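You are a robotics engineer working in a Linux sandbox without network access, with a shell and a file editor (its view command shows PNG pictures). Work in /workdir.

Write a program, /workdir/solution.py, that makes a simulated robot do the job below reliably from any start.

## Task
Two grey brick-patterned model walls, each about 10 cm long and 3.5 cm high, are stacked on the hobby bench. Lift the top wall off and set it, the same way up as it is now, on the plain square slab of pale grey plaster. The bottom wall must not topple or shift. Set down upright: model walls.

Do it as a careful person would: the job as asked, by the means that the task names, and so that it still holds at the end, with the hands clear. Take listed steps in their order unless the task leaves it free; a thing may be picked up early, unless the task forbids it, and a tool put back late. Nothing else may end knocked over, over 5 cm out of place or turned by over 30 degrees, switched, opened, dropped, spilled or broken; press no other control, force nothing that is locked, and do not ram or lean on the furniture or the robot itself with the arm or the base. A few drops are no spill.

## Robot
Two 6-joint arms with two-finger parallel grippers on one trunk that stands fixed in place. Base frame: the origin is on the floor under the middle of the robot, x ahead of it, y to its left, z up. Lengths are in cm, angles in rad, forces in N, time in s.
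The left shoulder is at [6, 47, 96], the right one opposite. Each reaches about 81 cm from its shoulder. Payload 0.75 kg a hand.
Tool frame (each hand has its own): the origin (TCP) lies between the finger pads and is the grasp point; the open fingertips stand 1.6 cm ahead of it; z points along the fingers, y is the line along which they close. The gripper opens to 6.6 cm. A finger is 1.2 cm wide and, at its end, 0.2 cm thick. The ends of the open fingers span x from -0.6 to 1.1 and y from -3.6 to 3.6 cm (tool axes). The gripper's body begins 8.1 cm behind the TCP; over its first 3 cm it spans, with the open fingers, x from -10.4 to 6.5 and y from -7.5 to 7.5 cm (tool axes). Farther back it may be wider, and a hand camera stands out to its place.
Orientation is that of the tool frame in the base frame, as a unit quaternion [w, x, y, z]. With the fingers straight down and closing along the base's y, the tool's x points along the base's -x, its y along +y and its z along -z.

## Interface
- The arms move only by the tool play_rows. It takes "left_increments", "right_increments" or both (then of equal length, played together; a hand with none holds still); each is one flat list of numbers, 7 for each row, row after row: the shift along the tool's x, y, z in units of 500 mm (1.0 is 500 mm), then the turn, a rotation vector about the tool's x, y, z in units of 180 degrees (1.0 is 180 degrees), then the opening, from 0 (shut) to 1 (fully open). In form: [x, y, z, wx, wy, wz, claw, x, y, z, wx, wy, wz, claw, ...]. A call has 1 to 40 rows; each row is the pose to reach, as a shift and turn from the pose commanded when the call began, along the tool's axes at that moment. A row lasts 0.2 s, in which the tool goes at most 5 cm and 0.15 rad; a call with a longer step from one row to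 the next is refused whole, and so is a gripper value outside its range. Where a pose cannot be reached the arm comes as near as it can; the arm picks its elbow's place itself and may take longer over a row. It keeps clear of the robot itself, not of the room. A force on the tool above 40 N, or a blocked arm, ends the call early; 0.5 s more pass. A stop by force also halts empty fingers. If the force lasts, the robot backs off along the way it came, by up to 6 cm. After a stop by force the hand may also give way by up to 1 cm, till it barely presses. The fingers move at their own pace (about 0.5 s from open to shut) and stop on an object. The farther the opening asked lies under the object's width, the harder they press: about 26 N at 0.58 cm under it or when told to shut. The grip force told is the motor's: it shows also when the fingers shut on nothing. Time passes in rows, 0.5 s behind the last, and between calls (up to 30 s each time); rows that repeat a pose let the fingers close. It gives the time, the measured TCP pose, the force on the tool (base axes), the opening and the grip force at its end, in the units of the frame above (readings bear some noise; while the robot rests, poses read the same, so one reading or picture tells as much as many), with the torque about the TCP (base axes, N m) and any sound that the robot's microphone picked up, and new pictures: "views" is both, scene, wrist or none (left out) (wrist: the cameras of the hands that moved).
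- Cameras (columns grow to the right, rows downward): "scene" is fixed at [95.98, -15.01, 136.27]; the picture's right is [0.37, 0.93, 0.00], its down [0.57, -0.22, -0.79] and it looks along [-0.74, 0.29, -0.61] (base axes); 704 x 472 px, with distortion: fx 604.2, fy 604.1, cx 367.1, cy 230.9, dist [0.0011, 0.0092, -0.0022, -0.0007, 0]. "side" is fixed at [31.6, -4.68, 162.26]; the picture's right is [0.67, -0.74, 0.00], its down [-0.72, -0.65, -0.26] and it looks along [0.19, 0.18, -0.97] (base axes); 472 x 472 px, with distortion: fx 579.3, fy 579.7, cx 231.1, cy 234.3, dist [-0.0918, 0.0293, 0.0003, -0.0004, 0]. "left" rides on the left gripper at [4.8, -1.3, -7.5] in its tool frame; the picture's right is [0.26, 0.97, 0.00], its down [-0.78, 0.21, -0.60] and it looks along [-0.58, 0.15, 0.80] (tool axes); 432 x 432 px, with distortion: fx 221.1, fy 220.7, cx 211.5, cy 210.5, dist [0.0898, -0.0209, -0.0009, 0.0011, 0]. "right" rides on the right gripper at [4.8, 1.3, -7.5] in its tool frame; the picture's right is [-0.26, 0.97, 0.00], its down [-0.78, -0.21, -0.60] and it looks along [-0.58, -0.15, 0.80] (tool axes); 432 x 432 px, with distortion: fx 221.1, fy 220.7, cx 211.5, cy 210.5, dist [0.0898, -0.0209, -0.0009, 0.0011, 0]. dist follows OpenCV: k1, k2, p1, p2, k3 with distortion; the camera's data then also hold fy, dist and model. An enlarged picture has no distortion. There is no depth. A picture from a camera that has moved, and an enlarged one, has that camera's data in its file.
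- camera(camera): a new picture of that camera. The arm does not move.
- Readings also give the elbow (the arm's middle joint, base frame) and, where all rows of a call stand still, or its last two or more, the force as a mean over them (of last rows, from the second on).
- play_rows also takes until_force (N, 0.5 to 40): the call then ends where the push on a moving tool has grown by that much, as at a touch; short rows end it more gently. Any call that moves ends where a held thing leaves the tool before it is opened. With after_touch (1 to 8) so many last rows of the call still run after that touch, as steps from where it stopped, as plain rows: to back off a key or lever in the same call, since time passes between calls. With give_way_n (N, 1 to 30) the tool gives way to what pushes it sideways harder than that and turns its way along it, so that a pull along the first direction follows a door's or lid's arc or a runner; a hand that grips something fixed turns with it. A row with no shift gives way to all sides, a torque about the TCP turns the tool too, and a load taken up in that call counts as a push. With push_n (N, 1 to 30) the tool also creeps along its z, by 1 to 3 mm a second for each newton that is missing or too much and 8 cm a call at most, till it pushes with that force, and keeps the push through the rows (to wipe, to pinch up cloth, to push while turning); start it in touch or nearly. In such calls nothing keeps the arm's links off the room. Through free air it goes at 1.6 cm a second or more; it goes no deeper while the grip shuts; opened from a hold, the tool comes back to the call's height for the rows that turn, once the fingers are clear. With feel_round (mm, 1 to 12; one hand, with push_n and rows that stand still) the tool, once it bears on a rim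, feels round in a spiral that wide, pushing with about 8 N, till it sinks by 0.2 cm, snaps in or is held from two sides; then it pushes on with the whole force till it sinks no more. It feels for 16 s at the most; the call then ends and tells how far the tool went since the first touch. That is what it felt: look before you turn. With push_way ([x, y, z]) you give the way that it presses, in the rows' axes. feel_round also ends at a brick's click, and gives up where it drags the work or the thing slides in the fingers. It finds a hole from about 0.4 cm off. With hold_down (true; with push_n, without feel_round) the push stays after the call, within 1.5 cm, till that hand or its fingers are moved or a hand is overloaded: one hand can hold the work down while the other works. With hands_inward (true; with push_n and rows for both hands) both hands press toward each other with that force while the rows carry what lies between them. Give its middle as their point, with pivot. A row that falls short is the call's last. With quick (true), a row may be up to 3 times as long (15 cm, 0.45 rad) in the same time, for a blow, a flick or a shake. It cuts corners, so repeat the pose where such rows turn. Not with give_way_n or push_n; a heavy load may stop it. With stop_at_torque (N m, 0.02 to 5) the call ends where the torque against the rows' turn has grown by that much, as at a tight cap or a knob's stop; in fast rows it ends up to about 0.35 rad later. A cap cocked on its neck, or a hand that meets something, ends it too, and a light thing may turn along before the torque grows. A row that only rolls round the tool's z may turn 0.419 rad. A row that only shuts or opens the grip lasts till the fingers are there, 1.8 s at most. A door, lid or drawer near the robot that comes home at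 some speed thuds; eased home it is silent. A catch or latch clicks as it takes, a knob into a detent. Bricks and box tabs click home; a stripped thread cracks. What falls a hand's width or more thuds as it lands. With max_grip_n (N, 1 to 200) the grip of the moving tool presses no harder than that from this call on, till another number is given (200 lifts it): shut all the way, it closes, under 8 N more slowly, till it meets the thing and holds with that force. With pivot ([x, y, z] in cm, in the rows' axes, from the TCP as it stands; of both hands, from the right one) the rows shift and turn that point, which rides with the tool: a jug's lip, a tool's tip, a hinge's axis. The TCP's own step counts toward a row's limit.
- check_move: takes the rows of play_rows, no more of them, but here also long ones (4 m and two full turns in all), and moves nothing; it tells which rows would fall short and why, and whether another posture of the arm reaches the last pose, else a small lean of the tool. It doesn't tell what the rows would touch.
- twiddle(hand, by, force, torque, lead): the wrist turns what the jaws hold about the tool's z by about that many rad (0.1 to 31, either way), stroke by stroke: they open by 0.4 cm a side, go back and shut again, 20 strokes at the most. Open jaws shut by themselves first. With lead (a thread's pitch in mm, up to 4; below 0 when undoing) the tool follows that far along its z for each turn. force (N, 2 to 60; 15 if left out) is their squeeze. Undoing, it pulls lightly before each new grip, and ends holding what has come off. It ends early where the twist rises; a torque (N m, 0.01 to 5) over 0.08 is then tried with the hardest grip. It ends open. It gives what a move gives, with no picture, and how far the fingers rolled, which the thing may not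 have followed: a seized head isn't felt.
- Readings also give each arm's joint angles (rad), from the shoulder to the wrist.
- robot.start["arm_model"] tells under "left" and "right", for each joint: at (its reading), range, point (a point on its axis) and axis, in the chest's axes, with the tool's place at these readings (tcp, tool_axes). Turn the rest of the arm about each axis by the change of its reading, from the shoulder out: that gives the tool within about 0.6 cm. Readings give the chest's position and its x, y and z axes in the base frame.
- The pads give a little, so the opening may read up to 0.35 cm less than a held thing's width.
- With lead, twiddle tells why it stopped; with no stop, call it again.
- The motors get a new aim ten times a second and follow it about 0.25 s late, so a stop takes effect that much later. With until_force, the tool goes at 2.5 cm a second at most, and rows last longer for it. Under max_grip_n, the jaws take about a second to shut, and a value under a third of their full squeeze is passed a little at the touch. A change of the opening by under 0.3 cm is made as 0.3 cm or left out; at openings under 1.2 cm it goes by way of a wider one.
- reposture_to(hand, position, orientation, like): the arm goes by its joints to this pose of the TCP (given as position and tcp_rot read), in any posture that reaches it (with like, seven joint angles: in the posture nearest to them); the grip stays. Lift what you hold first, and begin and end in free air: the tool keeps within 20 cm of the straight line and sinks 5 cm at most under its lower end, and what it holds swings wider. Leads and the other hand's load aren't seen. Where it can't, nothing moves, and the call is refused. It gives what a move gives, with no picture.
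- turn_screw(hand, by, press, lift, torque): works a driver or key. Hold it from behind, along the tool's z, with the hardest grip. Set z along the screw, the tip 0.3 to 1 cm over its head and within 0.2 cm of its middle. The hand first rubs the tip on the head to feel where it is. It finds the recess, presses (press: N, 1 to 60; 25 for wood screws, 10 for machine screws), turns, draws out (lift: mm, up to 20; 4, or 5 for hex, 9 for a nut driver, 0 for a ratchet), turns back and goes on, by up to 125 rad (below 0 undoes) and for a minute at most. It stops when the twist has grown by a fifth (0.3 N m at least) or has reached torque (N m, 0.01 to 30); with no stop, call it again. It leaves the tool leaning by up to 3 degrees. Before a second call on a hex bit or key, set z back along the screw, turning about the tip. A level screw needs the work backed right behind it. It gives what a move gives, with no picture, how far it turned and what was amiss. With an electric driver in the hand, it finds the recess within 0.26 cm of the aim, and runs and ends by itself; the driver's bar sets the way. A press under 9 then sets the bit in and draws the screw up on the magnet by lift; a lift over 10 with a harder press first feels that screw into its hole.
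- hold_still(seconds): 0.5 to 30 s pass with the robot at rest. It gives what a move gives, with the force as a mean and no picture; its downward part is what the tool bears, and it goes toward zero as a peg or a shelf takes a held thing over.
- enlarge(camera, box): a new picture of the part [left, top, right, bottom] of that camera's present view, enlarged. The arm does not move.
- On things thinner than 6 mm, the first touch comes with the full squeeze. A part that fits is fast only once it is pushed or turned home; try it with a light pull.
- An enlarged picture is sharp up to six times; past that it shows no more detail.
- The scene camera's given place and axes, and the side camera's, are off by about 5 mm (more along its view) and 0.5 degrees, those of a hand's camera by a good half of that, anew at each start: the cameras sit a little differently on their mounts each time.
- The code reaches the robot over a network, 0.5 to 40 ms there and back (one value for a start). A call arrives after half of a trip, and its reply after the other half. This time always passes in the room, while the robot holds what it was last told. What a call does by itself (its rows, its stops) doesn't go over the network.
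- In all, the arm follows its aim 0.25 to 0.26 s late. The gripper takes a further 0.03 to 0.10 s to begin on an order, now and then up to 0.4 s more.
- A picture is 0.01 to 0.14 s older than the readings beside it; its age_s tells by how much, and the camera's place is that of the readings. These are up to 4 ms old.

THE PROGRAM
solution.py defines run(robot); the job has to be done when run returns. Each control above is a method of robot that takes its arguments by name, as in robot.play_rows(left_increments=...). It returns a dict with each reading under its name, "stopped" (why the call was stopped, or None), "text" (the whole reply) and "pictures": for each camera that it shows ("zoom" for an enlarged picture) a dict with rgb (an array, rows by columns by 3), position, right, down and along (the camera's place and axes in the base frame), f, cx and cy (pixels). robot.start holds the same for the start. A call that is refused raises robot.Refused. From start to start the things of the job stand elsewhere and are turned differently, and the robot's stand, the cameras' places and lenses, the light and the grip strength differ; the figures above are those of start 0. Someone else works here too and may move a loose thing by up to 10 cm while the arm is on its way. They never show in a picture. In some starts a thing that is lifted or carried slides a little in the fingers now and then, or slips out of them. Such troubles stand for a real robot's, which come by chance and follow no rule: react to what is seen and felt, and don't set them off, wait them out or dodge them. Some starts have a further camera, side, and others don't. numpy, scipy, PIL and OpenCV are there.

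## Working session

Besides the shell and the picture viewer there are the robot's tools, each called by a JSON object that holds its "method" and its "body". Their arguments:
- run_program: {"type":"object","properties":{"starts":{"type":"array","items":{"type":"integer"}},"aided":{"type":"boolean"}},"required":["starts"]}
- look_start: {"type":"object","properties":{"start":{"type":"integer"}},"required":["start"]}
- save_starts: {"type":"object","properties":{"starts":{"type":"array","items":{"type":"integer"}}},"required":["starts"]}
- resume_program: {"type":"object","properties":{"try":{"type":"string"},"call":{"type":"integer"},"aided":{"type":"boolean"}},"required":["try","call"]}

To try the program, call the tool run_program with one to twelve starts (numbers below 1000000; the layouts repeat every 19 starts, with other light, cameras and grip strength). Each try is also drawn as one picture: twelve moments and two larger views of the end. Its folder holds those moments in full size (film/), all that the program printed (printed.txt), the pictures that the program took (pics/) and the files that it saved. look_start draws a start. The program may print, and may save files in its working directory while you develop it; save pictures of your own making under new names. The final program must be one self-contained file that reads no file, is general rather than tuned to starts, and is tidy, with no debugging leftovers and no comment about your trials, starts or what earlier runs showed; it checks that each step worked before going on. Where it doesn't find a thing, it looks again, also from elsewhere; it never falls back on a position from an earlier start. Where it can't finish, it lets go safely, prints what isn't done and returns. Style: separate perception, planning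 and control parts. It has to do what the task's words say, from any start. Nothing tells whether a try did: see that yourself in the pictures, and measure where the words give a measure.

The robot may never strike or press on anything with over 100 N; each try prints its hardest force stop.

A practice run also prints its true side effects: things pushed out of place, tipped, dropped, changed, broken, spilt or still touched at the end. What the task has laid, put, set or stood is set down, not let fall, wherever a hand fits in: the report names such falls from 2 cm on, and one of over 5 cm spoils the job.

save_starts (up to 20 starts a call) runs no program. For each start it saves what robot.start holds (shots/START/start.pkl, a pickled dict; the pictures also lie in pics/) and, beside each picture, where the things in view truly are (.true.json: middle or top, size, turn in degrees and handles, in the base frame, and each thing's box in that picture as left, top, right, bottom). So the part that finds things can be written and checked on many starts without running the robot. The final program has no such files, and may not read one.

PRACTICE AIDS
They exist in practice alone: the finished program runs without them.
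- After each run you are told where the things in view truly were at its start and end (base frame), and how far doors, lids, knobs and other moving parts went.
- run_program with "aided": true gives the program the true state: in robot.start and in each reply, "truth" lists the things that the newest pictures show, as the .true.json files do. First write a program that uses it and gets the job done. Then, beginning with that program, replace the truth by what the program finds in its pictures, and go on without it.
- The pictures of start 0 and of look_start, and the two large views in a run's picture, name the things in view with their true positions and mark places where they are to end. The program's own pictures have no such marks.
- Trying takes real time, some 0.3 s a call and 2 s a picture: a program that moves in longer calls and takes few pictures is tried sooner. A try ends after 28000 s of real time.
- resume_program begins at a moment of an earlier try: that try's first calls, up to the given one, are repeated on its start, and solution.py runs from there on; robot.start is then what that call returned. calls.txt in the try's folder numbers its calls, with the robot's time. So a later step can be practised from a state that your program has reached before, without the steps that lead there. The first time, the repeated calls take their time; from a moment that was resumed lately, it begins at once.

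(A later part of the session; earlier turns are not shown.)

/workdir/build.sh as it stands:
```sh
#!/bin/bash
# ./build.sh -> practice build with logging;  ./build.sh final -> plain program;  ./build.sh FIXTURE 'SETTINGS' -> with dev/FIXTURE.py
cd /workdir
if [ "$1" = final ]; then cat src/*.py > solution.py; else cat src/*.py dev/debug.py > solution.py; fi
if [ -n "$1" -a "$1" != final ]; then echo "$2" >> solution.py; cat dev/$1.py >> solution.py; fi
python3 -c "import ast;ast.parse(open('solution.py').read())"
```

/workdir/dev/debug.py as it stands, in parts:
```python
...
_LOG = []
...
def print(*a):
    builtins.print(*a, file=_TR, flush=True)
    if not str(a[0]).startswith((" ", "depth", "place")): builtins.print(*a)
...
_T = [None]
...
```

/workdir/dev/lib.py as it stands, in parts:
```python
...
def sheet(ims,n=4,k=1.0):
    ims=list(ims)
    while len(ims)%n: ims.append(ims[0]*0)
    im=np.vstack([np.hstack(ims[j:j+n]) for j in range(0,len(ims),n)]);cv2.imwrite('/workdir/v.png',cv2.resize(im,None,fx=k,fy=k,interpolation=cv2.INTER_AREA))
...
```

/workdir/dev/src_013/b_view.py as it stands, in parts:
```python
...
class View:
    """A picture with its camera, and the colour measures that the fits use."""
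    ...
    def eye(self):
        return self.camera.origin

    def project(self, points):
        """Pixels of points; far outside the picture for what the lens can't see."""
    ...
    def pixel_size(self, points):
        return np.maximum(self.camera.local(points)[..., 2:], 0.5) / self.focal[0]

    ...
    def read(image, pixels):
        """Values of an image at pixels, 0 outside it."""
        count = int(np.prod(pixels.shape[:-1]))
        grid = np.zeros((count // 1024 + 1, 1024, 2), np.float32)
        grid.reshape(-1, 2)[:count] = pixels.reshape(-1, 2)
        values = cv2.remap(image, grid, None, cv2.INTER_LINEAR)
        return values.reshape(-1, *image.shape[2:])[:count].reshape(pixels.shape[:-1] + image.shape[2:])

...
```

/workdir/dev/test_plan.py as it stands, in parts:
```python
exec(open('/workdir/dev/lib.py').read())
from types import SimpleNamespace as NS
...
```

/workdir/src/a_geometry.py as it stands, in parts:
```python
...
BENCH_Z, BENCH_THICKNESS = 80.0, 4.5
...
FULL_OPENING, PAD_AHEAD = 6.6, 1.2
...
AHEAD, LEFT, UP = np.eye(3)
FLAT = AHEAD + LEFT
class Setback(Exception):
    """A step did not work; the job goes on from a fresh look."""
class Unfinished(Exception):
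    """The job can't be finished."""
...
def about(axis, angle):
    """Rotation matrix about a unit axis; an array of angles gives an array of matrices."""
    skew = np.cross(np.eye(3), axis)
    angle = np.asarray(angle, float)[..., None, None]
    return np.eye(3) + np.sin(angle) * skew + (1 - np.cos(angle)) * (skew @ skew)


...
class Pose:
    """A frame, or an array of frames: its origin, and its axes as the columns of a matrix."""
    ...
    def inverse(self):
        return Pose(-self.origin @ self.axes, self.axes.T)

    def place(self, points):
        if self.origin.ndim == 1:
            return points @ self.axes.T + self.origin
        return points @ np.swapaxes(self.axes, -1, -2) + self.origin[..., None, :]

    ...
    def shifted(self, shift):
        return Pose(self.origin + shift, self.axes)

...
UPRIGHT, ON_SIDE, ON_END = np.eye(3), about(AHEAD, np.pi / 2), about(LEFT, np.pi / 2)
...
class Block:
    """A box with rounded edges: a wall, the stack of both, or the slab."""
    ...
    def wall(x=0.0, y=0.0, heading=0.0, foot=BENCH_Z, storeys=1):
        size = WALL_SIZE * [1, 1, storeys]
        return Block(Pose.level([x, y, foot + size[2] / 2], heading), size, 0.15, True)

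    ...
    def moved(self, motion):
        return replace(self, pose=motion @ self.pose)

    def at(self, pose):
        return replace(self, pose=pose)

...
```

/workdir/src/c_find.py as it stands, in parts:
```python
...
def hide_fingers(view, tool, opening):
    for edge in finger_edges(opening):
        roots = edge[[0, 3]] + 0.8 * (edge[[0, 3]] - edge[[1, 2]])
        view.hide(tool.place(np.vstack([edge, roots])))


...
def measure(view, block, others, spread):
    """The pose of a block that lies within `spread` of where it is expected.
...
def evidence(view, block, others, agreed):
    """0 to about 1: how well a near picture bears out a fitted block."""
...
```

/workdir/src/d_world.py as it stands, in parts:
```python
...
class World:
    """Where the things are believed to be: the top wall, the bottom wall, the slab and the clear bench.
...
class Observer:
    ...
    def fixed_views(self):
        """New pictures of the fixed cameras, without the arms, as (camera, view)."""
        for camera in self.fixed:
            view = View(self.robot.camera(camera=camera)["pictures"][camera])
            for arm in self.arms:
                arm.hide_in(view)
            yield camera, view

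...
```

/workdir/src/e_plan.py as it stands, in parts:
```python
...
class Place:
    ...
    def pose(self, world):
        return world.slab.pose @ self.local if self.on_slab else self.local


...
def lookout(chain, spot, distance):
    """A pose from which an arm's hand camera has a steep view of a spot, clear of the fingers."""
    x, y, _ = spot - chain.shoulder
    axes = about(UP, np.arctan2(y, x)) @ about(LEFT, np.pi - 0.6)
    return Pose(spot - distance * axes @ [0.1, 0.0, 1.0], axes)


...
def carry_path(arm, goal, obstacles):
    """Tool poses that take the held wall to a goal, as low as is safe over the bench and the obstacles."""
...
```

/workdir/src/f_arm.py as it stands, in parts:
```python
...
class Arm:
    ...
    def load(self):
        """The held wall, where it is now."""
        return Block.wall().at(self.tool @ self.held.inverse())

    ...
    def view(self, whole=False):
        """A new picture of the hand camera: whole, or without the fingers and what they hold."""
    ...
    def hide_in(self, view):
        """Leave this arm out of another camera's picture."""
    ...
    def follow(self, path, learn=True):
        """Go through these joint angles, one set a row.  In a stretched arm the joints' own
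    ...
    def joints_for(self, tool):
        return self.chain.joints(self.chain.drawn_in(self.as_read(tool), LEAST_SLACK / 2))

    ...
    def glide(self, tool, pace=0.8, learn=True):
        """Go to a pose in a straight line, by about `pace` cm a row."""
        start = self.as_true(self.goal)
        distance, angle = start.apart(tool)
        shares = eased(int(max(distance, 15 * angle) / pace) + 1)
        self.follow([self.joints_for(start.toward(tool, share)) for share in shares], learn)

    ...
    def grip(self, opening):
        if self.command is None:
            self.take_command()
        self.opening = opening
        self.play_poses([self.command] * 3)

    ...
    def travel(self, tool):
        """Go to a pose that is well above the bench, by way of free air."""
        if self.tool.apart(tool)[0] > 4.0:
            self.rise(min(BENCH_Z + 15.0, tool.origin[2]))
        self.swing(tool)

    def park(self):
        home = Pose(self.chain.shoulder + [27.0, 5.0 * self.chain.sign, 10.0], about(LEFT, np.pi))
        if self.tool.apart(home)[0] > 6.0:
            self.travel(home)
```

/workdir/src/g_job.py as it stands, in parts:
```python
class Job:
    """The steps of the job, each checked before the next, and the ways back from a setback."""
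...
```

View /workdir/v.png

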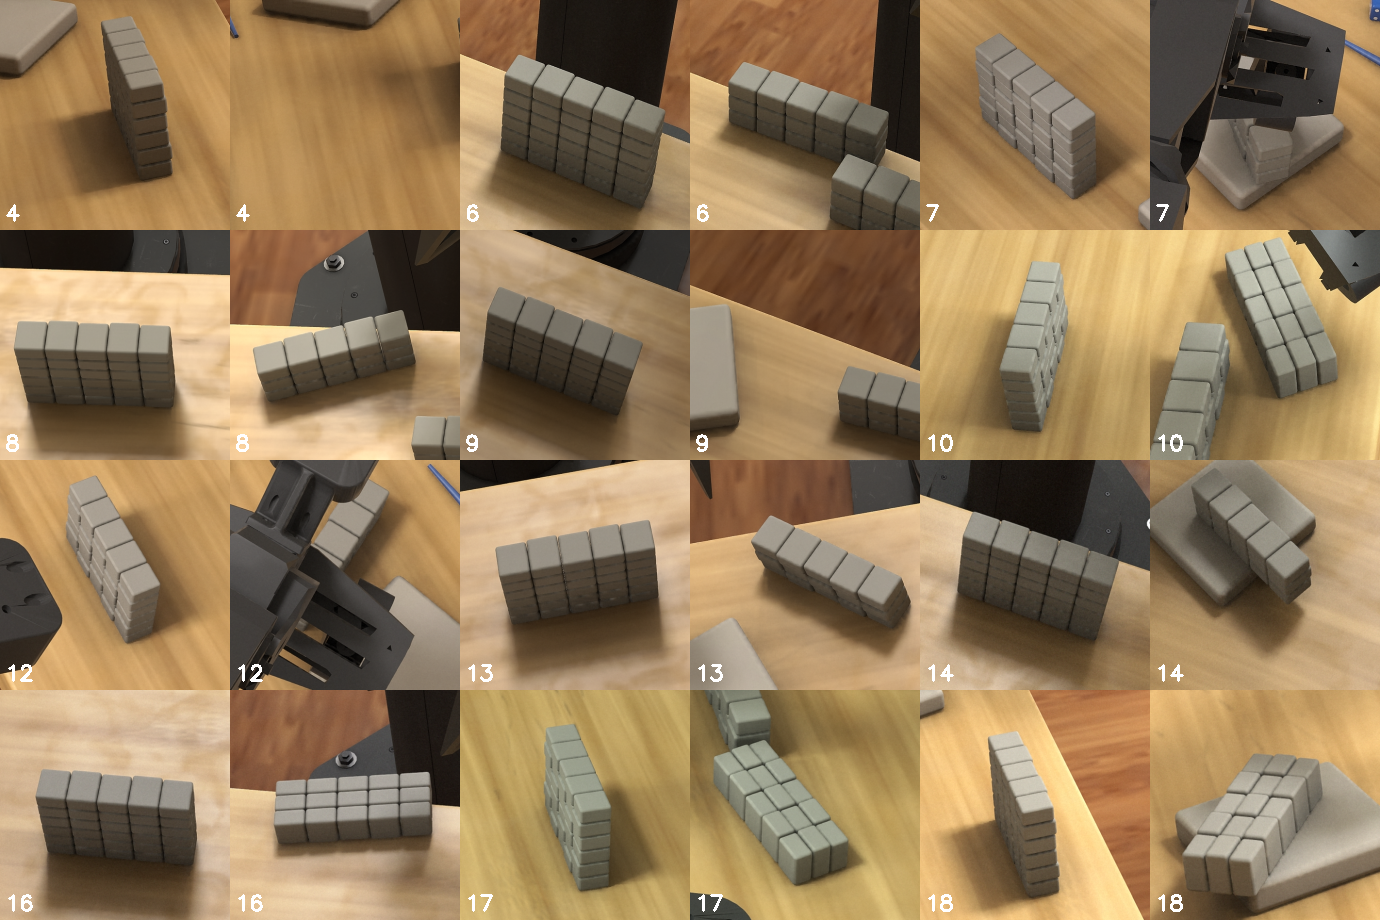

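```bash
cd /workdir && cat > dev/t7.py <<'E'
exec(open('/workdir/dev/lib.py').read())
def upper(view, wall):
    across, up = (2, 1) if wall.on_side else (1, 2)
    half = wall.size / 2
    i, u, w = np.meshgrid(np.arange(-4, 4.1, 2), np.linspace(-0.95, 0.95, 20), np.linspace(-1, 1, 48) * (half[across] + 0.3), indexing="ij")
    pts = (i + u)[..., None] * AHEAD + w[..., None] * np.eye(3)[across] + np.sign(wall.pose.axes[2, up]) * (half[up] - 0.05) * np.eye(3)[up]
    return view.read(view.rgb, view.project(wall.pose.place(pts)))
ims=[]
for s in [4,6,7,8,9,10,12,13,14,16,17,18]:
    L=pickle.load(open(f'runs/017_start{s}/log.pkl','rb'))
    for tag in ('stack','scene'):
        if tag=='scene' and s not in (6,8,10,13,16,18): continue
        o=[x for x in L if x['kind']=='zoom' and x['tag']==tag][0]
        v=View(o['pic']); b=Block(Pose(*o['pose']),o['size'],.15,True)
        m,ag=measure(v,b,[],np.diag([.8,.8,.5,.02,.02,.05])**2); b=b.moved(m)
        T=upper(v,b)
        A=np.einsum('i,i...->...',np.array([-1,3,-4,3,-1])/6,T)/T.mean()
        E=np.sqrt((A**2).mean((0,2)))
        print(s,tag,'ag %.2f'%ag,'y.x %.1f'%b.pose.axes[0,1],'side',b.on_side,'px/cm %.0f'%(1/v.pixel_size(b.pose.origin)[0]),'E- %.3f E+ %.3f mid %.3f'%(E[3:12].mean(),E[-12:-3].mean(),E[12:-12].mean()))
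        im=np.vstack([T.reshape(-1,48,3),np.clip(128+400*A,0,255)])[...,::-1].clip(0,255).astype(np.uint8); im=cv2.resize(im,(140,480)); cv2.putText(im,str(s),(5,20),0,.7,(255,255,255),2); ims.append(im)
sheet(ims,9)
E
python3 dev/t7.py
```

```text
4 stack ag 0.91 y.x 1.0 side False px/cm 30 E- 0.066 E+ 0.031 mid 0.011
6 stack ag 0.91 y.x 1.0 side False px/cm 32 E- 0.222 E+ 0.029 mid 0.013
6 scene ag 0.79 y.x 1.0 side False px/cm 33 E- 0.133 E+ 0.037 mid 0.041
7 stack ag 0.73 y.x 1.0 side False px/cm 30 E- 0.076 E+ 0.023 mid 0.016
8 stack ag 0.54 y.x 1.0 side False px/cm 31 E- 0.096 E+ 0.018 mid 0.009
8 scene ag 0.60 y.x 0.9 side False px/cm 31 E- 0.177 E+ 0.032 mid 0.027
9 stack ag 0.71 y.x 1.0 side False px/cm 31 E- 0.099 E+ 0.030 mid 0.020
10 stack ag 0.52 y.x 1.0 side False px/cm 28 E- 0.092 E+ 0.050 mid 0.020
10 scene ag 0.97 y.x -0.0 side True px/cm 35 E- 0.081 E+ 0.091 mid 0.112
12 stack ag 0.39 y.x 1.0 side False px/cm 29 E- 0.075 E+ 0.052 mid 0.014
13 stack ag 0.65 y.x 1.0 side False px/cm 31 E- 0.088 E+ 0.018 mid 0.012
13 scene ag 0.65 y.x -0.8 side False px/cm 32 E- 0.100 E+ 0.053 mid 0.016
14 stack ag 0.62 y.x 1.0 side False px/cm 31 E- 0.228 E+ 0.041 mid 0.041
16 stack ag 0.66 y.x 1.0 side False px/cm 31 E- 0.093 E+ 0.021 mid 0.014
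16 scene ag 0.96 y.x -0.0 side True px/cm 32 E- 0.021 E+ 0.025 mid 0.022
17 stack ag 0.56 y.x 1.0 side False px/cm 29 E- 0.065 E+ 0.031 mid 0.012
18 stack ag 0.77 y.x 1.0 side False px/cm 30 E- 0.056 E+ 0.026 mid 0.012
18 scene ag 0.87 y.x 0.0 side True px/cm 41 E- 0.148 E+ 0.165 mid 0.181
```

View /workdir/v.png

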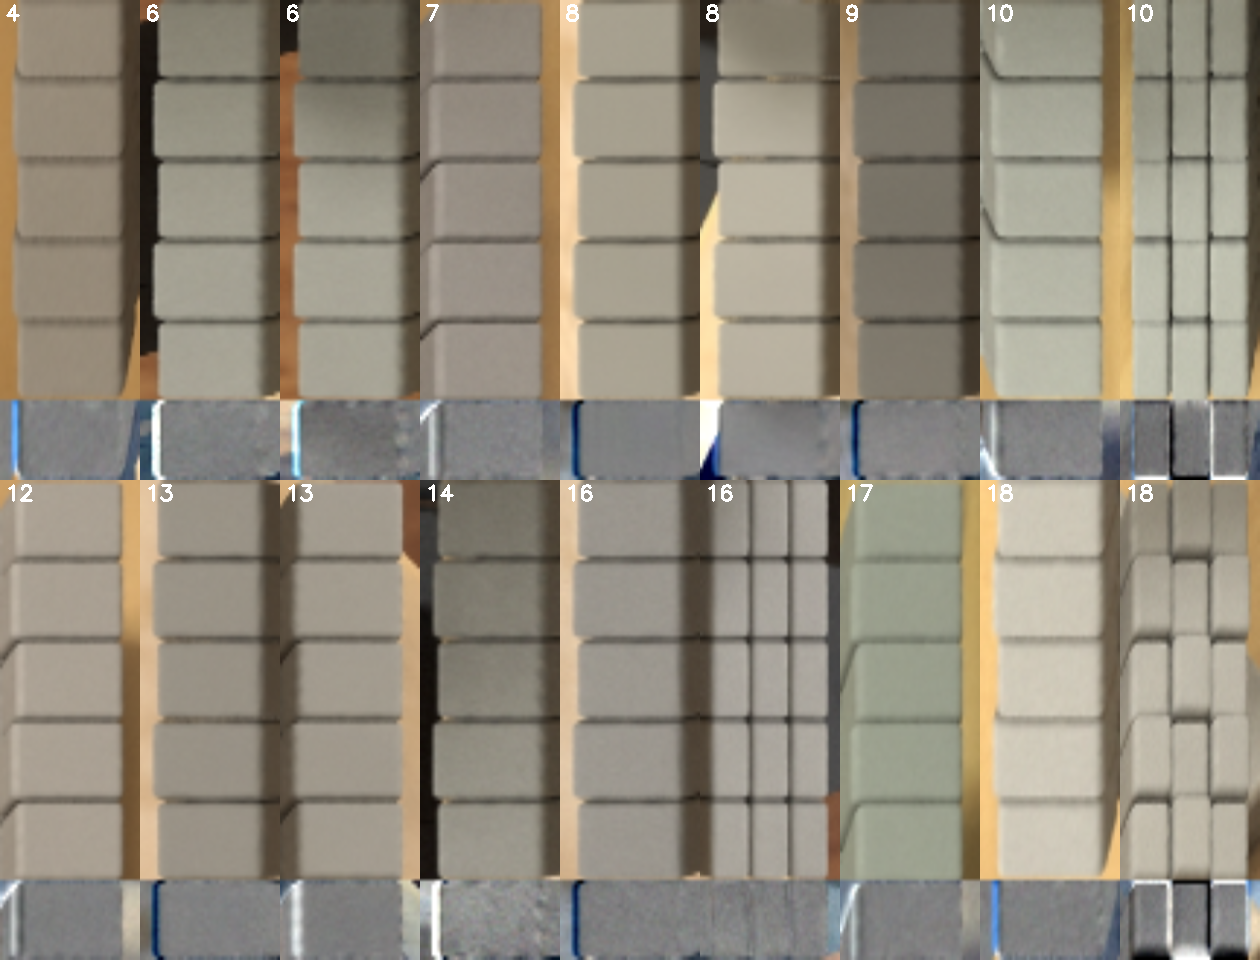

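```bash
cd /workdir && cat > dev/t7.py <<'E'
exec(open('/workdir/dev/lib.py').read())
def upper(view, wall):
    across, up = (2, 1) if wall.on_side else (1, 2)
    half = wall.size / 2
    i, u, w = np.meshgrid(np.arange(-4, 4.1, 2), np.linspace(-0.95, 0.95, 20), np.linspace(-1, 1, 48) * (half[across] + 0.3), indexing="ij")
    pts = (i + u)[..., None] * AHEAD + w[..., None] * np.eye(3)[across] + np.sign(wall.pose.axes[2, up]) * (half[up] - 0.05) * np.eye(3)[up]
    return view.read(view.rgb, view.project(wall.pose.place(pts)))
rng=np.random.default_rng(0)
for s in [4,6,7,8,9,10,12,13,14,16,17,18]:
    L=pickle.load(open(f'runs/017_start{s}/log.pkl','rb'))
    for tag in ('stack','scene'):
      if tag=='scene' and s not in (6,8,10,13,16,18): continue
      out=''
      for k in (1,.5):
        o=[x for x in L if x['kind']=='zoom' and x['tag']==tag][0]
        p=dict(o['pic']); p['rgb']=cv2.resize(p['rgb'],None,fx=k,fy=k,interpolation=cv2.INTER_AREA); p['f']*=k; p['cx']=(p['cx']+.5)*k-.5; p['cy']=(p['cy']+.5)*k-.5
        if k<1: p['rgb']=p['rgb']+rng.normal(0,2,p['rgb'].shape)
        v=View(p); b=Block(Pose(*o['pose']),o['size'],.15,True)
        m,ag=measure(v,b,[],np.diag([.8,.8,.5,.02,.02,.05])**2); b=b.moved(m)
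        T=upper(v,b)
        D=np.diff(T,axis=0)*np.array([1,-1,1,-1])[:,None,None,None]/T.mean()
        A=np.maximum(np.maximum(D.min(0),(-D).min(0)),0)
        E=np.sqrt((A**2).mean((0,2)))
        out+=' | ag %.2f ev %.2f E- %.3f E+ %.3f mid %.3f'%(ag,evidence(v,b,[],ag),E[:12].mean(),E[-12:].mean(),E[12:-12].mean())
      print(s,tag,b.on_side,out)
E
python3 dev/t7.py
```

```text
4 stack False  | ag 0.91 ev 0.96 E- 0.038 E+ 0.003 mid 0.002 | ag 1.00 ev 1.02 E- 0.031 E+ 0.002 mid 0.002
6 stack False  | ag 0.91 ev 0.88 E- 0.087 E+ 0.003 mid 0.000 | ag 0.94 ev 0.92 E- 0.064 E+ 0.002 mid 0.000
6 scene False  | ag 0.79 ev 0.89 E- 0.048 E+ 0.002 mid 0.000 | ag 0.88 ev 0.94 E- 0.036 E+ 0.001 mid 0.000
7 stack False  | ag 0.73 ev 0.88 E- 0.032 E+ 0.002 mid 0.000 | ag 0.60 ev 0.84 E- 0.027 E+ 0.001 mid 0.001
8 stack False  | ag 0.54 ev 0.58 E- 0.062 E+ 0.001 mid 0.001 | ag 0.78 ev 0.72 E- 0.057 E+ 0.002 mid 0.002
8 scene False  | ag 0.60 ev 0.65 E- 0.004 E+ 0.002 mid 0.002 | ag 0.71 ev 0.70 E- 0.003 E+ 0.002 mid 0.001
9 stack False  | ag 0.71 ev 0.74 E- 0.026 E+ 0.003 mid 0.000 | ag 0.76 ev 0.79 E- 0.015 E+ 0.005 mid 0.001
10 stack False  | ag 0.52 ev 0.78 E- 0.046 E+ 0.002 mid 0.002 | ag 0.91 ev 0.99 E- 0.039 E+ 0.000 mid 0.001
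10 scene True  | ag 0.97 ev 1.00 E- 0.013 E+ 0.016 mid 0.047 | ag 0.80 ev 0.90 E- 0.004 E+ 0.002 mid 0.007
12 stack False  | ag 0.39 ev 0.74 E- 0.042 E+ 0.001 mid 0.002 | ag 0.81 ev 0.96 E- 0.037 E+ 0.001 mid 0.002
13 stack False  | ag 0.65 ev 0.69 E- 0.059 E+ 0.002 mid 0.001 | ag 0.73 ev 0.74 E- 0.050 E+ 0.002 mid 0.002
13 scene False  | ag 0.65 ev 0.80 E- 0.058 E+ 0.005 mid 0.004 | ag 0.83 ev 0.91 E- 0.058 E+ 0.005 mid 0.004
14 stack False  | ag 0.62 ev 0.82 E- 0.096 E+ 0.003 mid 0.001 | ag 0.79 ev 0.91 E- 0.085 E+ 0.002 mid 0.000
16 stack False  | ag 0.66 ev 0.71 E- 0.056 E+ 0.003 mid 0.002 | ag 0.76 ev 0.78 E- 0.052 E+ 0.003 mid 0.002
16 scene True  | ag 0.96 ev 0.91 E- 0.002 E+ 0.006 mid 0.003 | ag 1.00 ev 0.94 E- 0.001 E+ 0.005 mid 0.003
17 stack False  | ag 0.56 ev 0.81 E- 0.035 E+ 0.002 mid 0.001 | ag 1.00 ev 1.04 E- 0.031 E+ 0.003 mid 0.002
18 stack False  | ag 0.77 ev 0.92 E- 0.029 E+ 0.005 mid 0.002 | ag 0.97 ev 1.03 E- 0.027 E+ 0.003 mid 0.002
18 scene True  | ag 0.87 ev 0.84 E- 0.059 E+ 0.079 mid 0.106 | ag 0.99 ev 0.92 E- 0.047 E+ 0.071 mid 0.094
```

```bash
cd /workdir && cat > dev/gather.py <<'E'

# ---- test fixture: drop the wall several times and log all views of it
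_rng = [None]; _COUNT = [0]
def _carry2(self, place):
    arm, world = self.arm, self.world
    rng = _rng[0] = _rng[0] or np.random.default_rng(int(abs(arm.robot.start["pictures"]["scene"]["position"][0]) * 100))
    goal = place.pose(world).shifted(self.HOVER * UP) @ arm.held
    path = carry_path(arm, goal, [world.base, world.slab])
    share = [rng.uniform(0, .3), rng.uniform(.2, 1), rng.uniform(.5, 1), rng.uniform(.5, 1)][_COUNT[0]]
    arm.follow([arm.joints_for(t) for t in path[:int(len(path) * share) + 1]])
    roll = rng.choice([-1, 1]) * rng.uniform(.5, .8) * (_COUNT[0] > 0) * (rng.random() < .6)
    w = arm.load.pose; held = arm.held
    if roll: arm.glide(Pose(w.origin, w.axes @ about(AHEAD, roll)) @ held)
    arm.grip(FULL_OPENING)
    arm.held = w.inverse() @ arm.tool
    _COUNT[0] += 1
    raise Setback("test drop")
Job.carry = _carry2
def _pack(view): return dict(rgb=view.raw, open=view.open, camera=(view.camera.origin, view.camera.axes), focal=view.focal, centre=view.centre, dist=view.dist)
_vi = View.__init__
def _vi2(self, picture, camera=None): _vi(self, picture, camera); self.raw = picture["rgb"]
View.__init__ = _vi2
def _zoom(obs, camera, view, spot, radius):
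    mid, half = view.project(spot), radius / view.pixel_size(spot)[0]
    h, w = view.open.shape
    box = np.clip([*(mid - half), *(mid + half)], 0, [w, h, w, h]).astype(int).tolist()
    z = View(obs.robot.enlarge(camera=camera, box=box)["pictures"]["zoom"], view.camera)
    for arm in obs.arms:
        if arm.side == camera: hide_fingers(z, arm.tool, arm.width)
        else: arm.hide_in(z)
    return z
def _fw2(self):
    obs, world = self.observer, self.world
    self.arm.park(); spot = world.wall.pose.origin * FLAT + (BENCH_Z + 2) * UP
    views = []
    for camera, view in obs.fixed_views(): views.append((camera, _pack(view), _pack(_zoom(obs, camera, view, spot, 15))))
    ts = [t for t in _T[0] if "wall" in t["name"]]
    t = max(ts, key=lambda t: np.linalg.norm(np.array(t["centre"]) - world.base.pose.origin))
    arm = self.arm
    arm.travel(lookout(arm.chain, spot, 28.0)); view = arm.view(); views.append((arm.side, _pack(view), _pack(_zoom(obs, arm.side, view, spot, 15))))
    _LOG.append(dict(kind="gather", views=views, truth=_T[0], wall=t, relief=None, blocks=[(x.pose.origin, x.pose.axes, x.size, x.rounding, x.bricks) for x in [world.wall, world.base, world.slab]]))
    print("fell to", t["centre"], t["yaw"], t.get("tilt"))
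    tilt = t.get("tilt") or 0
    if _COUNT[0] >= 4 or min(abs(tilt - a) for a in (0, 90, 180)) > 4 or t["centre"][2] < 80 or 80 < tilt < 100 and t["centre"][2] > 84:
        Job.give_up = lambda *a: None
        raise Unfinished("test end")
    world.wall = Block.wall().at(Pose(np.array(t["centre"], float), about(UP, np.radians(t["yaw"])) @ (ON_SIDE if 80 < tilt < 100 else UPRIGHT)))
    world.missing.discard("wall")
Job.find_wall = _fw2
World.wall_on_slab = False
_p = print
def print(*a):
    if str(a[0]).startswith(("Setback: test", "STOP")): return builtins.print(*a, file=_TR)
    _p(*a)
E
./build.sh gather ''
```

```text
(no output)
```

{"method": "run_program", "body": {"starts": [2,4,7,8,9,10,12,13,14,16,17,18], "aided": true}}

```text
start 2: the program ran to its end; ended at 81 s after 47 calls; force stops 0; side effects: model wall tipped; model wall was dropped, not set down; picture: runs/018_start2/film.png
truly, at the start (base frame, cm): model wall middle [61.7, 15.0, 85.4], turned -90.0 degrees; plaster model base middle [53.5, 0.2, 80.9], turned 146.0 degrees; model wall middle [61.7, 15.0, 81.8], turned -90.0 degrees
truly, at the end (base frame, cm): model wall middle [57.3, 11.6, 81.1], turned -105.0 degrees; plaster model base middle [53.5, 0.2, 80.9], turned 146.0 degrees; model wall middle [62.7, 14.9, 81.8], turned -88.0 degrees
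truly, parts that move: battery tester slider slides from 0 (shut) to 30 (open) mm: 0 at the start, 0 to 0 on the way, 0 at the end
fell to [57.3, 11.6, 81.1] -105.0 90
Not done: the top wall does not stand on the slab, since no arm can take the wall where it is.

start 4: the program ran to its end; ended at 179 s after 121 calls; force stops 0; side effects: model wall was pushed out of place; picture: runs/018_start4/film.png
truly, at the start (base frame, cm): model wall middle [58.0, 7.0, 85.4], turned -90.0 degrees; plaster model base middle [65.1, -11.2, 80.9], turned -128.0 degrees; model wall middle [58.0, 7.0, 81.8], turned -90.0 degrees; dice tower middle [57.5, 79.5, 88.5], turned 0.0 degrees; game cartridge middle [70.8, 85.0, 84.2], turned -90.0 degrees; dime middle [54.3, 102.9, 80.5], turned 44.0 degrees; arcade token middle [58.1, 101.3, 80.5], turned -48.0 degrees
truly, at the end (base frame, cm): model wall middle [64.7, -11.6, 83.6], turned -156.0 degrees; plaster model base middle [65.1, -11.2, 80.9], turned -128.0 degrees; model wall middle [63.2, 7.0, 81.8], turned -46.0 degrees; art brush middle [75.0, -18.5, 80.5], turned -82.0 degrees; die middle [77.5, -8.0, 80.8], turned -50.0 degrees; computer drive middle [82.5, -30.0, 85.5], turned -90.0 degrees; die middle [78.5, -3.0, 80.8], turned -70.0 degrees; die middle [77.5, 2.0, 80.8], turned -90.0 degrees; palette with green paint middle [76.5, -40.0, 80.4], turned -90.0 degrees; computer drive middle [87.0, -30.0, 85.5], turned -90.0 degrees; drive rack middle [87.0, -30.0, 81.5], turned -90.0 degrees; computer drive middle [91.5, -30.0, 85.5], turned -90.0 degrees
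fell to [57.3, 5.5, 85.4] -91.0 0
fell to [54.7, 1.1, 81.8] -87.0 0
fell to [64.5, -12.0, 83.6] -160.0 0
fell to [64.7, -11.6, 83.6] -156.0 0
Not done: the top wall does not stand on the slab, since test end.

start 7: the program ran to its end; ended at 57 s after 36 calls; force stops 0; side effects: model wall tipped; model wall was dropped, not set down; picture: runs/018_start7/film.png
truly, at the start (base frame, cm): model wall middle [58.0, 5.0, 85.4], turned -90.0 degrees; plaster model base middle [63.1, -8.8, 80.9], turned -94.0 degrees; model wall middle [58.0, 5.0, 81.8], turned -90.0 degrees
truly, at the end (base frame, cm): model wall middle [64.2, 1.3, 81.1], turned -133.0 degrees; plaster model base middle [63.1, -8.8, 80.9], turned -94.0 degrees; model wall middle [58.0, 4.9, 81.8], turned -92.0 degrees
fell to [64.2, 1.3, 81.1] -133.0 90
Not done: the top wall does not stand on the slab, since no arm can take the wall where it is.

start 8: the program ran to its end; ended at 112 s after 62 calls; force stops 0; side effects: model wall broken; model wall was dropped, not set down; picture: runs/018_start8/film.png
truly, at the start (base frame, cm): model wall middle [58.0, 16.1, 85.4], turned -90.0 degrees; plaster model base middle [65.9, -8.0, 80.9], turned 100.0 degrees; model wall middle [58.0, 16.1, 81.8], turned -90.0 degrees; dice tower middle [57.5, 69.5, 88.5], turned 0.0 degrees; nickel middle [52.9, 88.5, 80.5], turned 111.0 degrees; quarter middle [56.5, 87.9, 80.5], turned 19.0 degrees; dime middle [54.3, 92.9, 80.5], turned 44.0 degrees; quarter middle [52.7, 95.9, 80.5], turned -23.0 degrees; coin dish middle [55.5, 93.5, 80.6], turned -90.0 degrees; arcade token middle [58.1, 91.3, 80.5], turned -48.0 degrees; arcade token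 middle [56.9, 95.1, 80.5], turned -115.0 degrees; quarter middle [53.3, 99.3, 80.5], turned -90.0 degrees; arcade token middle [57.5, 98.5, 80.5], turned 178.0 degrees; game cartridge middle [70.8, 75.0, 84.2], turned -90.0 degrees
truly, at the end (base frame, cm): model wall middle [1134.9, -6994.0, -6000.3], turned -13.0 degrees; plaster model base middle [65.9, -8.0, 80.9], turned 100.0 degrees; model wall middle [58.3, 16.1, 81.8], turned -91.0 degrees
fell to [52.3, 15.8, 81.1] -79.0 90
fell to [1134.9, -6994.0, -6000.3] -13.0 99
Not done: the top wall does not stand on the slab, since test end.

start 9: the program ran to its end; ended at 48 s after 34 calls; force stops 0; side effects: model wall tipped; model wall was dropped, not set down; picture: runs/018_start9/film.png
truly, at the start (base frame, cm): model wall middle [63.0, 14.8, 85.4], turned -90.0 degrees; plaster model base middle [60.6, -15.4, 80.9], turned 33.0 degrees; model wall middle [63.0, 14.8, 81.8], turned -90.0 degrees
truly, at the end (base frame, cm): model wall middle [59.1, 12.3, 81.1], turned -96.0 degrees; plaster model base middle [60.6, -15.4, 80.9], turned 33.0 degrees; model wall middle [63.3, 14.9, 81.8], turned -86.0 degrees
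truly, parts that move: battery tester slider slides from 0 (shut) to 30 (open) mm: 0 at the start, 0 to 0 on the way, 0 at the end
fell to [59.1, 12.3, 81.1] -96.0 90
Not done: the top wall does not stand on the slab, since no arm can take the wall where it is.

start 10: the program ran to its end; ended at 55 s after 35 calls; force stops 0; side effects: model wall tipped; model wall was dropped, not set down; picture: runs/018_start10/film.png
truly, at the start (base frame, cm): model wall middle [58.0, 12.7, 85.4], turned -90.0 degrees; plaster model base middle [58.1, -12.4, 80.9], turned -3.0 degrees; model wall middle [58.0, 12.7, 81.8], turned -90.0 degrees; art brush middle [75.0, -8.5, 80.5], turned -82.0 degrees; palette with green paint middle [76.5, -30.0, 80.4], turned -90.0 degrees; die middle [77.5, 12.0, 80.8], turned -90.0 degrees
truly, at the end (base frame, cm): model wall middle [64.2, 11.0, 81.8], turned -101.0 degrees; plaster model base middle [58.1, -12.4, 80.9], turned -3.0 degrees; model wall middle [57.8, 12.7, 81.8], turned -91.0 degrees; badge middle [58.5, -68.7, 80.7], turned -90.0 degrees
truly, parts that move: teal gamepad right thumb stick turns from 0 (shut) to 20 (open) degrees: -0 at the start, -0 to -0 on the way, -0 at the end; resin curing box door turns from 0 (shut) to 120 (open) degrees: 0 at the start, 0 to 0 on the way, 0 at the end; resin curing box time dial turns from 0 (shut) to 120 (open) degrees: 0 at the start, 0 to 0 on the way, 0 at the end; resin curing box start button slides from 0 (shut) to 3 (open) mm: -0 at the start, -0 to -0 on the way, -0 at the end
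fell to [64.2, 11.0, 81.8] -101.0 180
Not done: the top wall does not stand on the slab, since no arm can take the wall where it is.

start 12: the program ran to its end; ended at 109 s after 64 calls; force stops 0; side effects: model wall broken; model wall was dropped, not set down; picture: runs/018_start12/film.png
truly, at the start (base frame, cm): model wall middle [58.0, 3.4, 85.4], turned -90.0 degrees; plaster model base middle [64.2, -19.3, 80.9], turned 21.0 degrees; model wall middle [58.0, 3.4, 81.8], turned -90.0 degrees; dice tower middle [57.5, 79.5, 88.5], turned 0.0 degrees; nickel middle [52.9, 98.5, 80.5], turned 111.0 degrees; quarter middle [56.5, 97.9, 80.5], turned 19.0 degrees; game cartridge middle [70.8, 85.0, 84.2], turned -90.0 degrees; dime middle [54.3, 102.9, 80.5], turned 44.0 degrees; arcade token middle [58.1, 101.3, 80.5], turned -48.0 degrees; coin dish middle [55.5, 103.5, 80.6], turned -90.0 degrees; game disc middle [78.2, 68.0, 86.5], turned -90.0 degrees; game cartridge middle [75.3, 85.0, 84.2], turned -90.0 degrees
truly, at the end (base frame, cm): model wall middle [1134.2, -6986.9, -6000.2], turned 2.0 degrees; plaster model base middle [64.2, -19.3, 80.9], turned 21.0 degrees; model wall middle [58.1, 3.3, 81.8], turned -93.0 degrees; die middle [77.5, -8.0, 80.8], turned -50.0 degrees; art brush middle [75.0, -18.5, 80.5], turned -82.0 degrees; die middle [78.5, -3.0, 80.8], turned -70.0 degrees; die middle [77.5, 2.0, 80.8], turned -90.0 degrees
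fell to [51.8, 4.0, 81.1] -96.0 90
fell to [1134.2, -6986.9, -6000.2] 2.0 98
Not done: the top wall does not stand on the slab, since test end.

start 13: the program ran to its end; ended at 233 s after 115 calls; force stops 0; side effects: model wall broken; model wall was dropped, not set down; picture: runs/018_start13/film.png
truly, at the start (base frame, cm): model wall middle [58.0, 5.0, 85.4], turned -90.0 degrees; plaster model base middle [60.7, -20.2, 80.9], turned 114.0 degrees; model wall middle [58.0, 5.0, 81.8], turned -90.0 degrees; dice tower middle [57.5, 84.5, 88.5], turned 0.0 degrees; nickel middle [52.9, 103.5, 80.5], turned 111.0 degrees; game cartridge middle [70.8, 90.0, 84.2], turned -90.0 degrees
truly, at the end (base frame, cm): model wall middle [1135.1, -6979.3, -5999.6], turned 139.0 degrees; plaster model base middle [60.7, -20.2, 80.9], turned 114.0 degrees; model wall middle [58.0, 5.0, 81.8], turned -91.0 degrees; die middle [77.5, 7.0, 80.8], turned -90.0 degrees
fell to [48.7, 3.0, 81.1] -40.0 90
Setback: the wall has been moved.
Setback: the wall has been moved.
Setback: the wall has been moved.
Setback: the wall is not where it should be.
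fell to [49.0, 4.8, 81.8] -48.0 0
Setback: the wall is out of this arm's reach.
fell to [1135.1, -6979.3, -5999.6] 139.0 77
Not done: the top wall does not stand on the slab, since test end.

start 14: the program ran to its end; ended at 90 s after 62 calls; force stops 0; side effects: none; picture: runs/018_start14/film.png
truly, at the start (base frame, cm): model wall middle [53.9, 10.0, 85.4], turned -90.0 degrees; plaster model base middle [58.6, -10.6, 80.9], turned -23.0 degrees; model wall middle [53.9, 10.0, 81.8], turned -90.0 degrees; robot figure middle [80.0, 11.5, 83.0], turned -90.0 degrees; owl figure middle [80.0, 18.0, 82.9], turned -90.0 degrees; rechargeable battery middle [77.4, 29.5, 83.0], turned -90.0 degrees; print tray middle [80.0, 11.5, 80.6], turned -90.0 degrees; golem figure middle [80.0, 5.0, 82.6], turned -90.0 degrees; art brush middle [75.0, -23.5, 80.5], turned -82.0 degrees; die middle [77.5, -3.0, 80.8], turned -90.0 degrees; rechargeable battery middle [77.4, 33.5, 83.0], turned -90.0 degrees
truly, at the end (base frame, cm): model wall middle [59.6, -1.3, 82.8], turned -134.0 degrees; plaster model base middle [58.6, -10.6, 80.9], turned -23.0 degrees; model wall middle [53.3, 10.2, 81.8], turned -92.0 degrees; die middle [77.5, -13.0, 80.8], turned -50.0 degrees; die middle [77.5, -3.0, 80.8], turned -90.0 degrees; die middle [78.5, -8.0, 80.8], turned -70.0 degrees; art brush middle [75.0, -23.5, 80.5], turned -82.0 degrees; golem figure middle [80.0, 5.0, 82.6], turned -90.0 degrees
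fell to [57.5, 4.5, 81.8] -85.0 0
fell to [59.6, -1.3, 82.8] -134.0 11
Not done: the top wall does not stand on the slab, since test end.

start 16: the program ran to its end; ended at 170 s after 88 calls; force stops 0; side effects: model wall tipped; picture: runs/018_start16/film.png
truly, at the start (base frame, cm): model wall middle [63.1, 10.0, 85.4], turned -90.0 degrees; plaster model base middle [64.7, -19.4, 80.9], turned -159.0 degrees; model wall middle [63.1, 10.0, 81.8], turned -90.0 degrees; dice tower middle [57.5, 74.5, 88.5], turned 0.0 degrees; dime middle [54.3, 97.9, 80.5], turned 44.0 degrees; coin dish middle [55.5, 98.5, 80.6], turned -90.0 degrees; game cartridge middle [70.8, 80.0, 84.2], turned -90.0 degrees; arcade token middle [56.9, 100.1, 80.5], turned -115.0 degrees; game cartridge middle [75.3, 80.0, 84.2], turned -90.0 degrees; arcade token middle [57.5, 103.5, 80.5], turned 178.0 degrees
truly, at the end (base frame, cm): model wall middle [53.4, 9.7, 85.0], turned -29.0 degrees; plaster model base middle [64.7, -19.4, 80.9], turned -159.0 degrees; model wall middle [63.1, 10.0, 81.8], turned -89.0 degrees; rechargeable battery middle [77.4, 29.5, 83.0], turned -90.0 degrees; rechargeable battery middle [77.4, 33.5, 83.0], turned -90.0 degrees; owl figure middle [80.0, 18.0, 82.9], turned -90.0 degrees; robot figure middle [80.0, 11.5, 83.0], turned -90.0 degrees; rechargeable battery middle [77.4, 37.5, 83.0], turned -90.0 degrees
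fell to [57.2, 7.7, 81.1] -72.0 90
Setback: the wall is out of this arm's reach.
leg: left span 3.6 tilt 42 off -0.0 skew 9 | slid 1.3 cm 1 deg
fell to [53.4, 9.7, 85.0] -29.0 90
Not done: the top wall does not stand on the slab, since test end.

start 17: the program ran to its end; ended at 266 s after 137 calls; force stops 3, the hardest at 40 N; side effects: model wall tipped; picture: runs/018_start17/film.png
truly, at the start (base frame, cm): model wall middle [58.0, 14.9, 85.4], turned -90.0 degrees; plaster model base middle [64.3, -12.9, 80.9], turned -18.0 degrees; model wall middle [58.0, 14.9, 81.8], turned -90.0 degrees; dice tower middle [57.5, 69.5, 88.5], turned 0.0 degrees; nickel middle [52.9, 88.5, 80.5], turned 111.0 degrees; quarter middle [56.5, 87.9, 80.5], turned 19.0 degrees; dime middle [54.3, 92.9, 80.5], turned 44.0 degrees; quarter middle [52.7, 95.9, 80.5], turned -23.0 degrees; coin dish middle [55.5, 93.5, 80.6], turned -90.0 degrees; arcade token middle [58.1, 91.3, 80.5], turned -48.0 degrees; arcade token middle [56.9, 95.1, 80.5], turned -115.0 degrees; quarter middle [53.3, 99.3, 80.5], turned -90.0 degrees; game cartridge middle [70.8, 75.0, 84.2], turned -90.0 degrees; arcade token middle [57.5, 98.5, 80.5], turned 178.0 degrees
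truly, at the end (base frame, cm): model wall middle [57.5, -9.3, 82.2], turned -18.0 degrees; plaster model base middle [64.3, -12.9, 80.9], turned -18.0 degrees; model wall middle [60.1, 14.8, 81.8], turned -103.0 degrees; die middle [77.5, -18.0, 80.8], turned -50.0 degrees; art brush middle [75.0, -28.5, 80.5], turned -82.0 degrees; die middle [78.5, -13.0, 80.8], turned -70.0 degrees; die middle [77.5, -8.0, 80.8], turned -90.0 degrees
fell to [52.7, 13.0, 81.1] -71.0 90
fell to [52.9, 15.3, 81.1] -131.0 90
Setback: the wall has been moved.
fell to [50.9, -2.1, 81.1] -100.0 90
fell to [57.5, -9.3, 82.2] -18.0 90
Not done: the top wall does not stand on the slab, since test end.

start 18: the program ran to its end; ended at 255 s after 143 calls; force stops 4, the hardest at 40 N; side effects: model wall tipped; model wall was dropped, not set down; picture: runs/018_start18/film.png
truly, at the start (base frame, cm): model wall middle [53.7, 10.0, 85.4], turned -90.0 degrees; plaster model base middle [60.4, -13.8, 80.9], turned -164.0 degrees; model wall middle [53.7, 10.0, 81.8], turned -90.0 degrees; dice tower middle [57.5, 74.5, 88.5], turned 0.0 degrees; nickel middle [52.9, 93.5, 80.5], turned 111.0 degrees; quarter middle [56.5, 92.9, 80.5], turned 19.0 degrees; dime middle [54.3, 97.9, 80.5], turned 44.0 degrees; arcade token middle [58.1, 96.3, 80.5], turned -48.0 degrees; coin dish middle [55.5, 98.5, 80.6], turned -90.0 degrees; quarter middle [52.7, 100.9, 80.5], turned -23.0 degrees; game cartridge middle [70.8, 80.0, 84.2], turned -90.0 degrees
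truly, at the end (base frame, cm): model wall middle [56.7, -5.7, 85.0], turned -164.0 degrees; plaster model base middle [60.4, -13.8, 80.9], turned -164.0 degrees; model wall middle [53.3, 11.1, 81.8], turned -96.0 degrees; art brush middle [75.0, -23.5, 80.5], turned -82.0 degrees; die middle [77.5, -13.0, 80.8], turned -50.0 degrees; die middle [78.5, -8.0, 80.8], turned -70.0 degrees; die middle [77.5, -3.0, 80.8], turned -90.0 degrees
fell to [60.6, 7.9, 81.1] -139.0 90
fell to [55.0, -1.3, 81.1] 150.0 90
fell to [58.8, 2.3, 81.1] 25.0 90
fell to [56.7, -5.7, 85.0] -164.0 90
Not done: the top wall does not stand on the slab, since test end.
```

```bash
cd /workdir; grep -H "left the tool\|not in the fingers\|did not close" runs/*/printed.txt | cut -c1-200; echo; grep -h "^leg" runs/01[1-8]*/printed.txt | sed 's/.*slid//' | sort | uniq -c
```

```text
runs/013_start54/printed.txt:STOP stopped in row 1 (left hand): the held thing left the tool; the commanded pose is now the measured one slack 5.3 w 0.0
runs/013_start54/printed.txt:Setback: stopped in row 1 (left hand): the held thing left the tool; the commanded pose is now the measured one.
runs/013_start70/printed.txt:STOP stopped in row 14 (right hand): the held thing left the tool; the commanded pose is now the measured one slack 7.3 w 0.0
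runs/013_start70/printed.txt:Setback: stopped in row 14 (right hand): the held thing left the tool; the commanded pose is now the measured one.
runs/016_start12/printed.txt:STOP stopped in row 6 (right hand): the held thing left the tool; the commanded pose is now the measured one slack 5.7 w 0.0
runs/016_start12/printed.txt:Setback: stopped in row 6 (right hand): the held thing left the tool; the commanded pose is now the measured one.

      1  0.0 cm 2 deg
      1  0.1 cm 0 deg
      6  0.1 cm 1 deg
      5  0.1 cm 2 deg
      7  0.2 cm 1 deg
      4  0.2 cm 2 deg
      1  0.2 cm 3 deg
      2  0.3 cm 1 deg
      1  0.3 cm 2 deg
      1  0.3 cm 3 deg
      1  0.4 cm 2 deg
      1  0.4 cm 3 deg
      3  0.5 cm 1 deg
      1  0.5 cm 2 deg
      1  0.6 cm 1 deg
      1  0.6 cm 3 deg
      1  0.8 cm 6 deg
      1  0.8 cm 7 deg
      1  0.9 cm 0 deg
      1  0.9 cm 1 deg
      1  0.9 cm 7 deg
      1  1.0 cm 7 deg
      1  1.1 cm 4 deg
      1  1.3 cm 1 deg
      1  1.4 cm 1 deg
      2  1.4 cm 2 deg
      1  1.6 cm 4 deg
      1  1.6 cm 8 deg
      1  2.3 cm 1 deg
```

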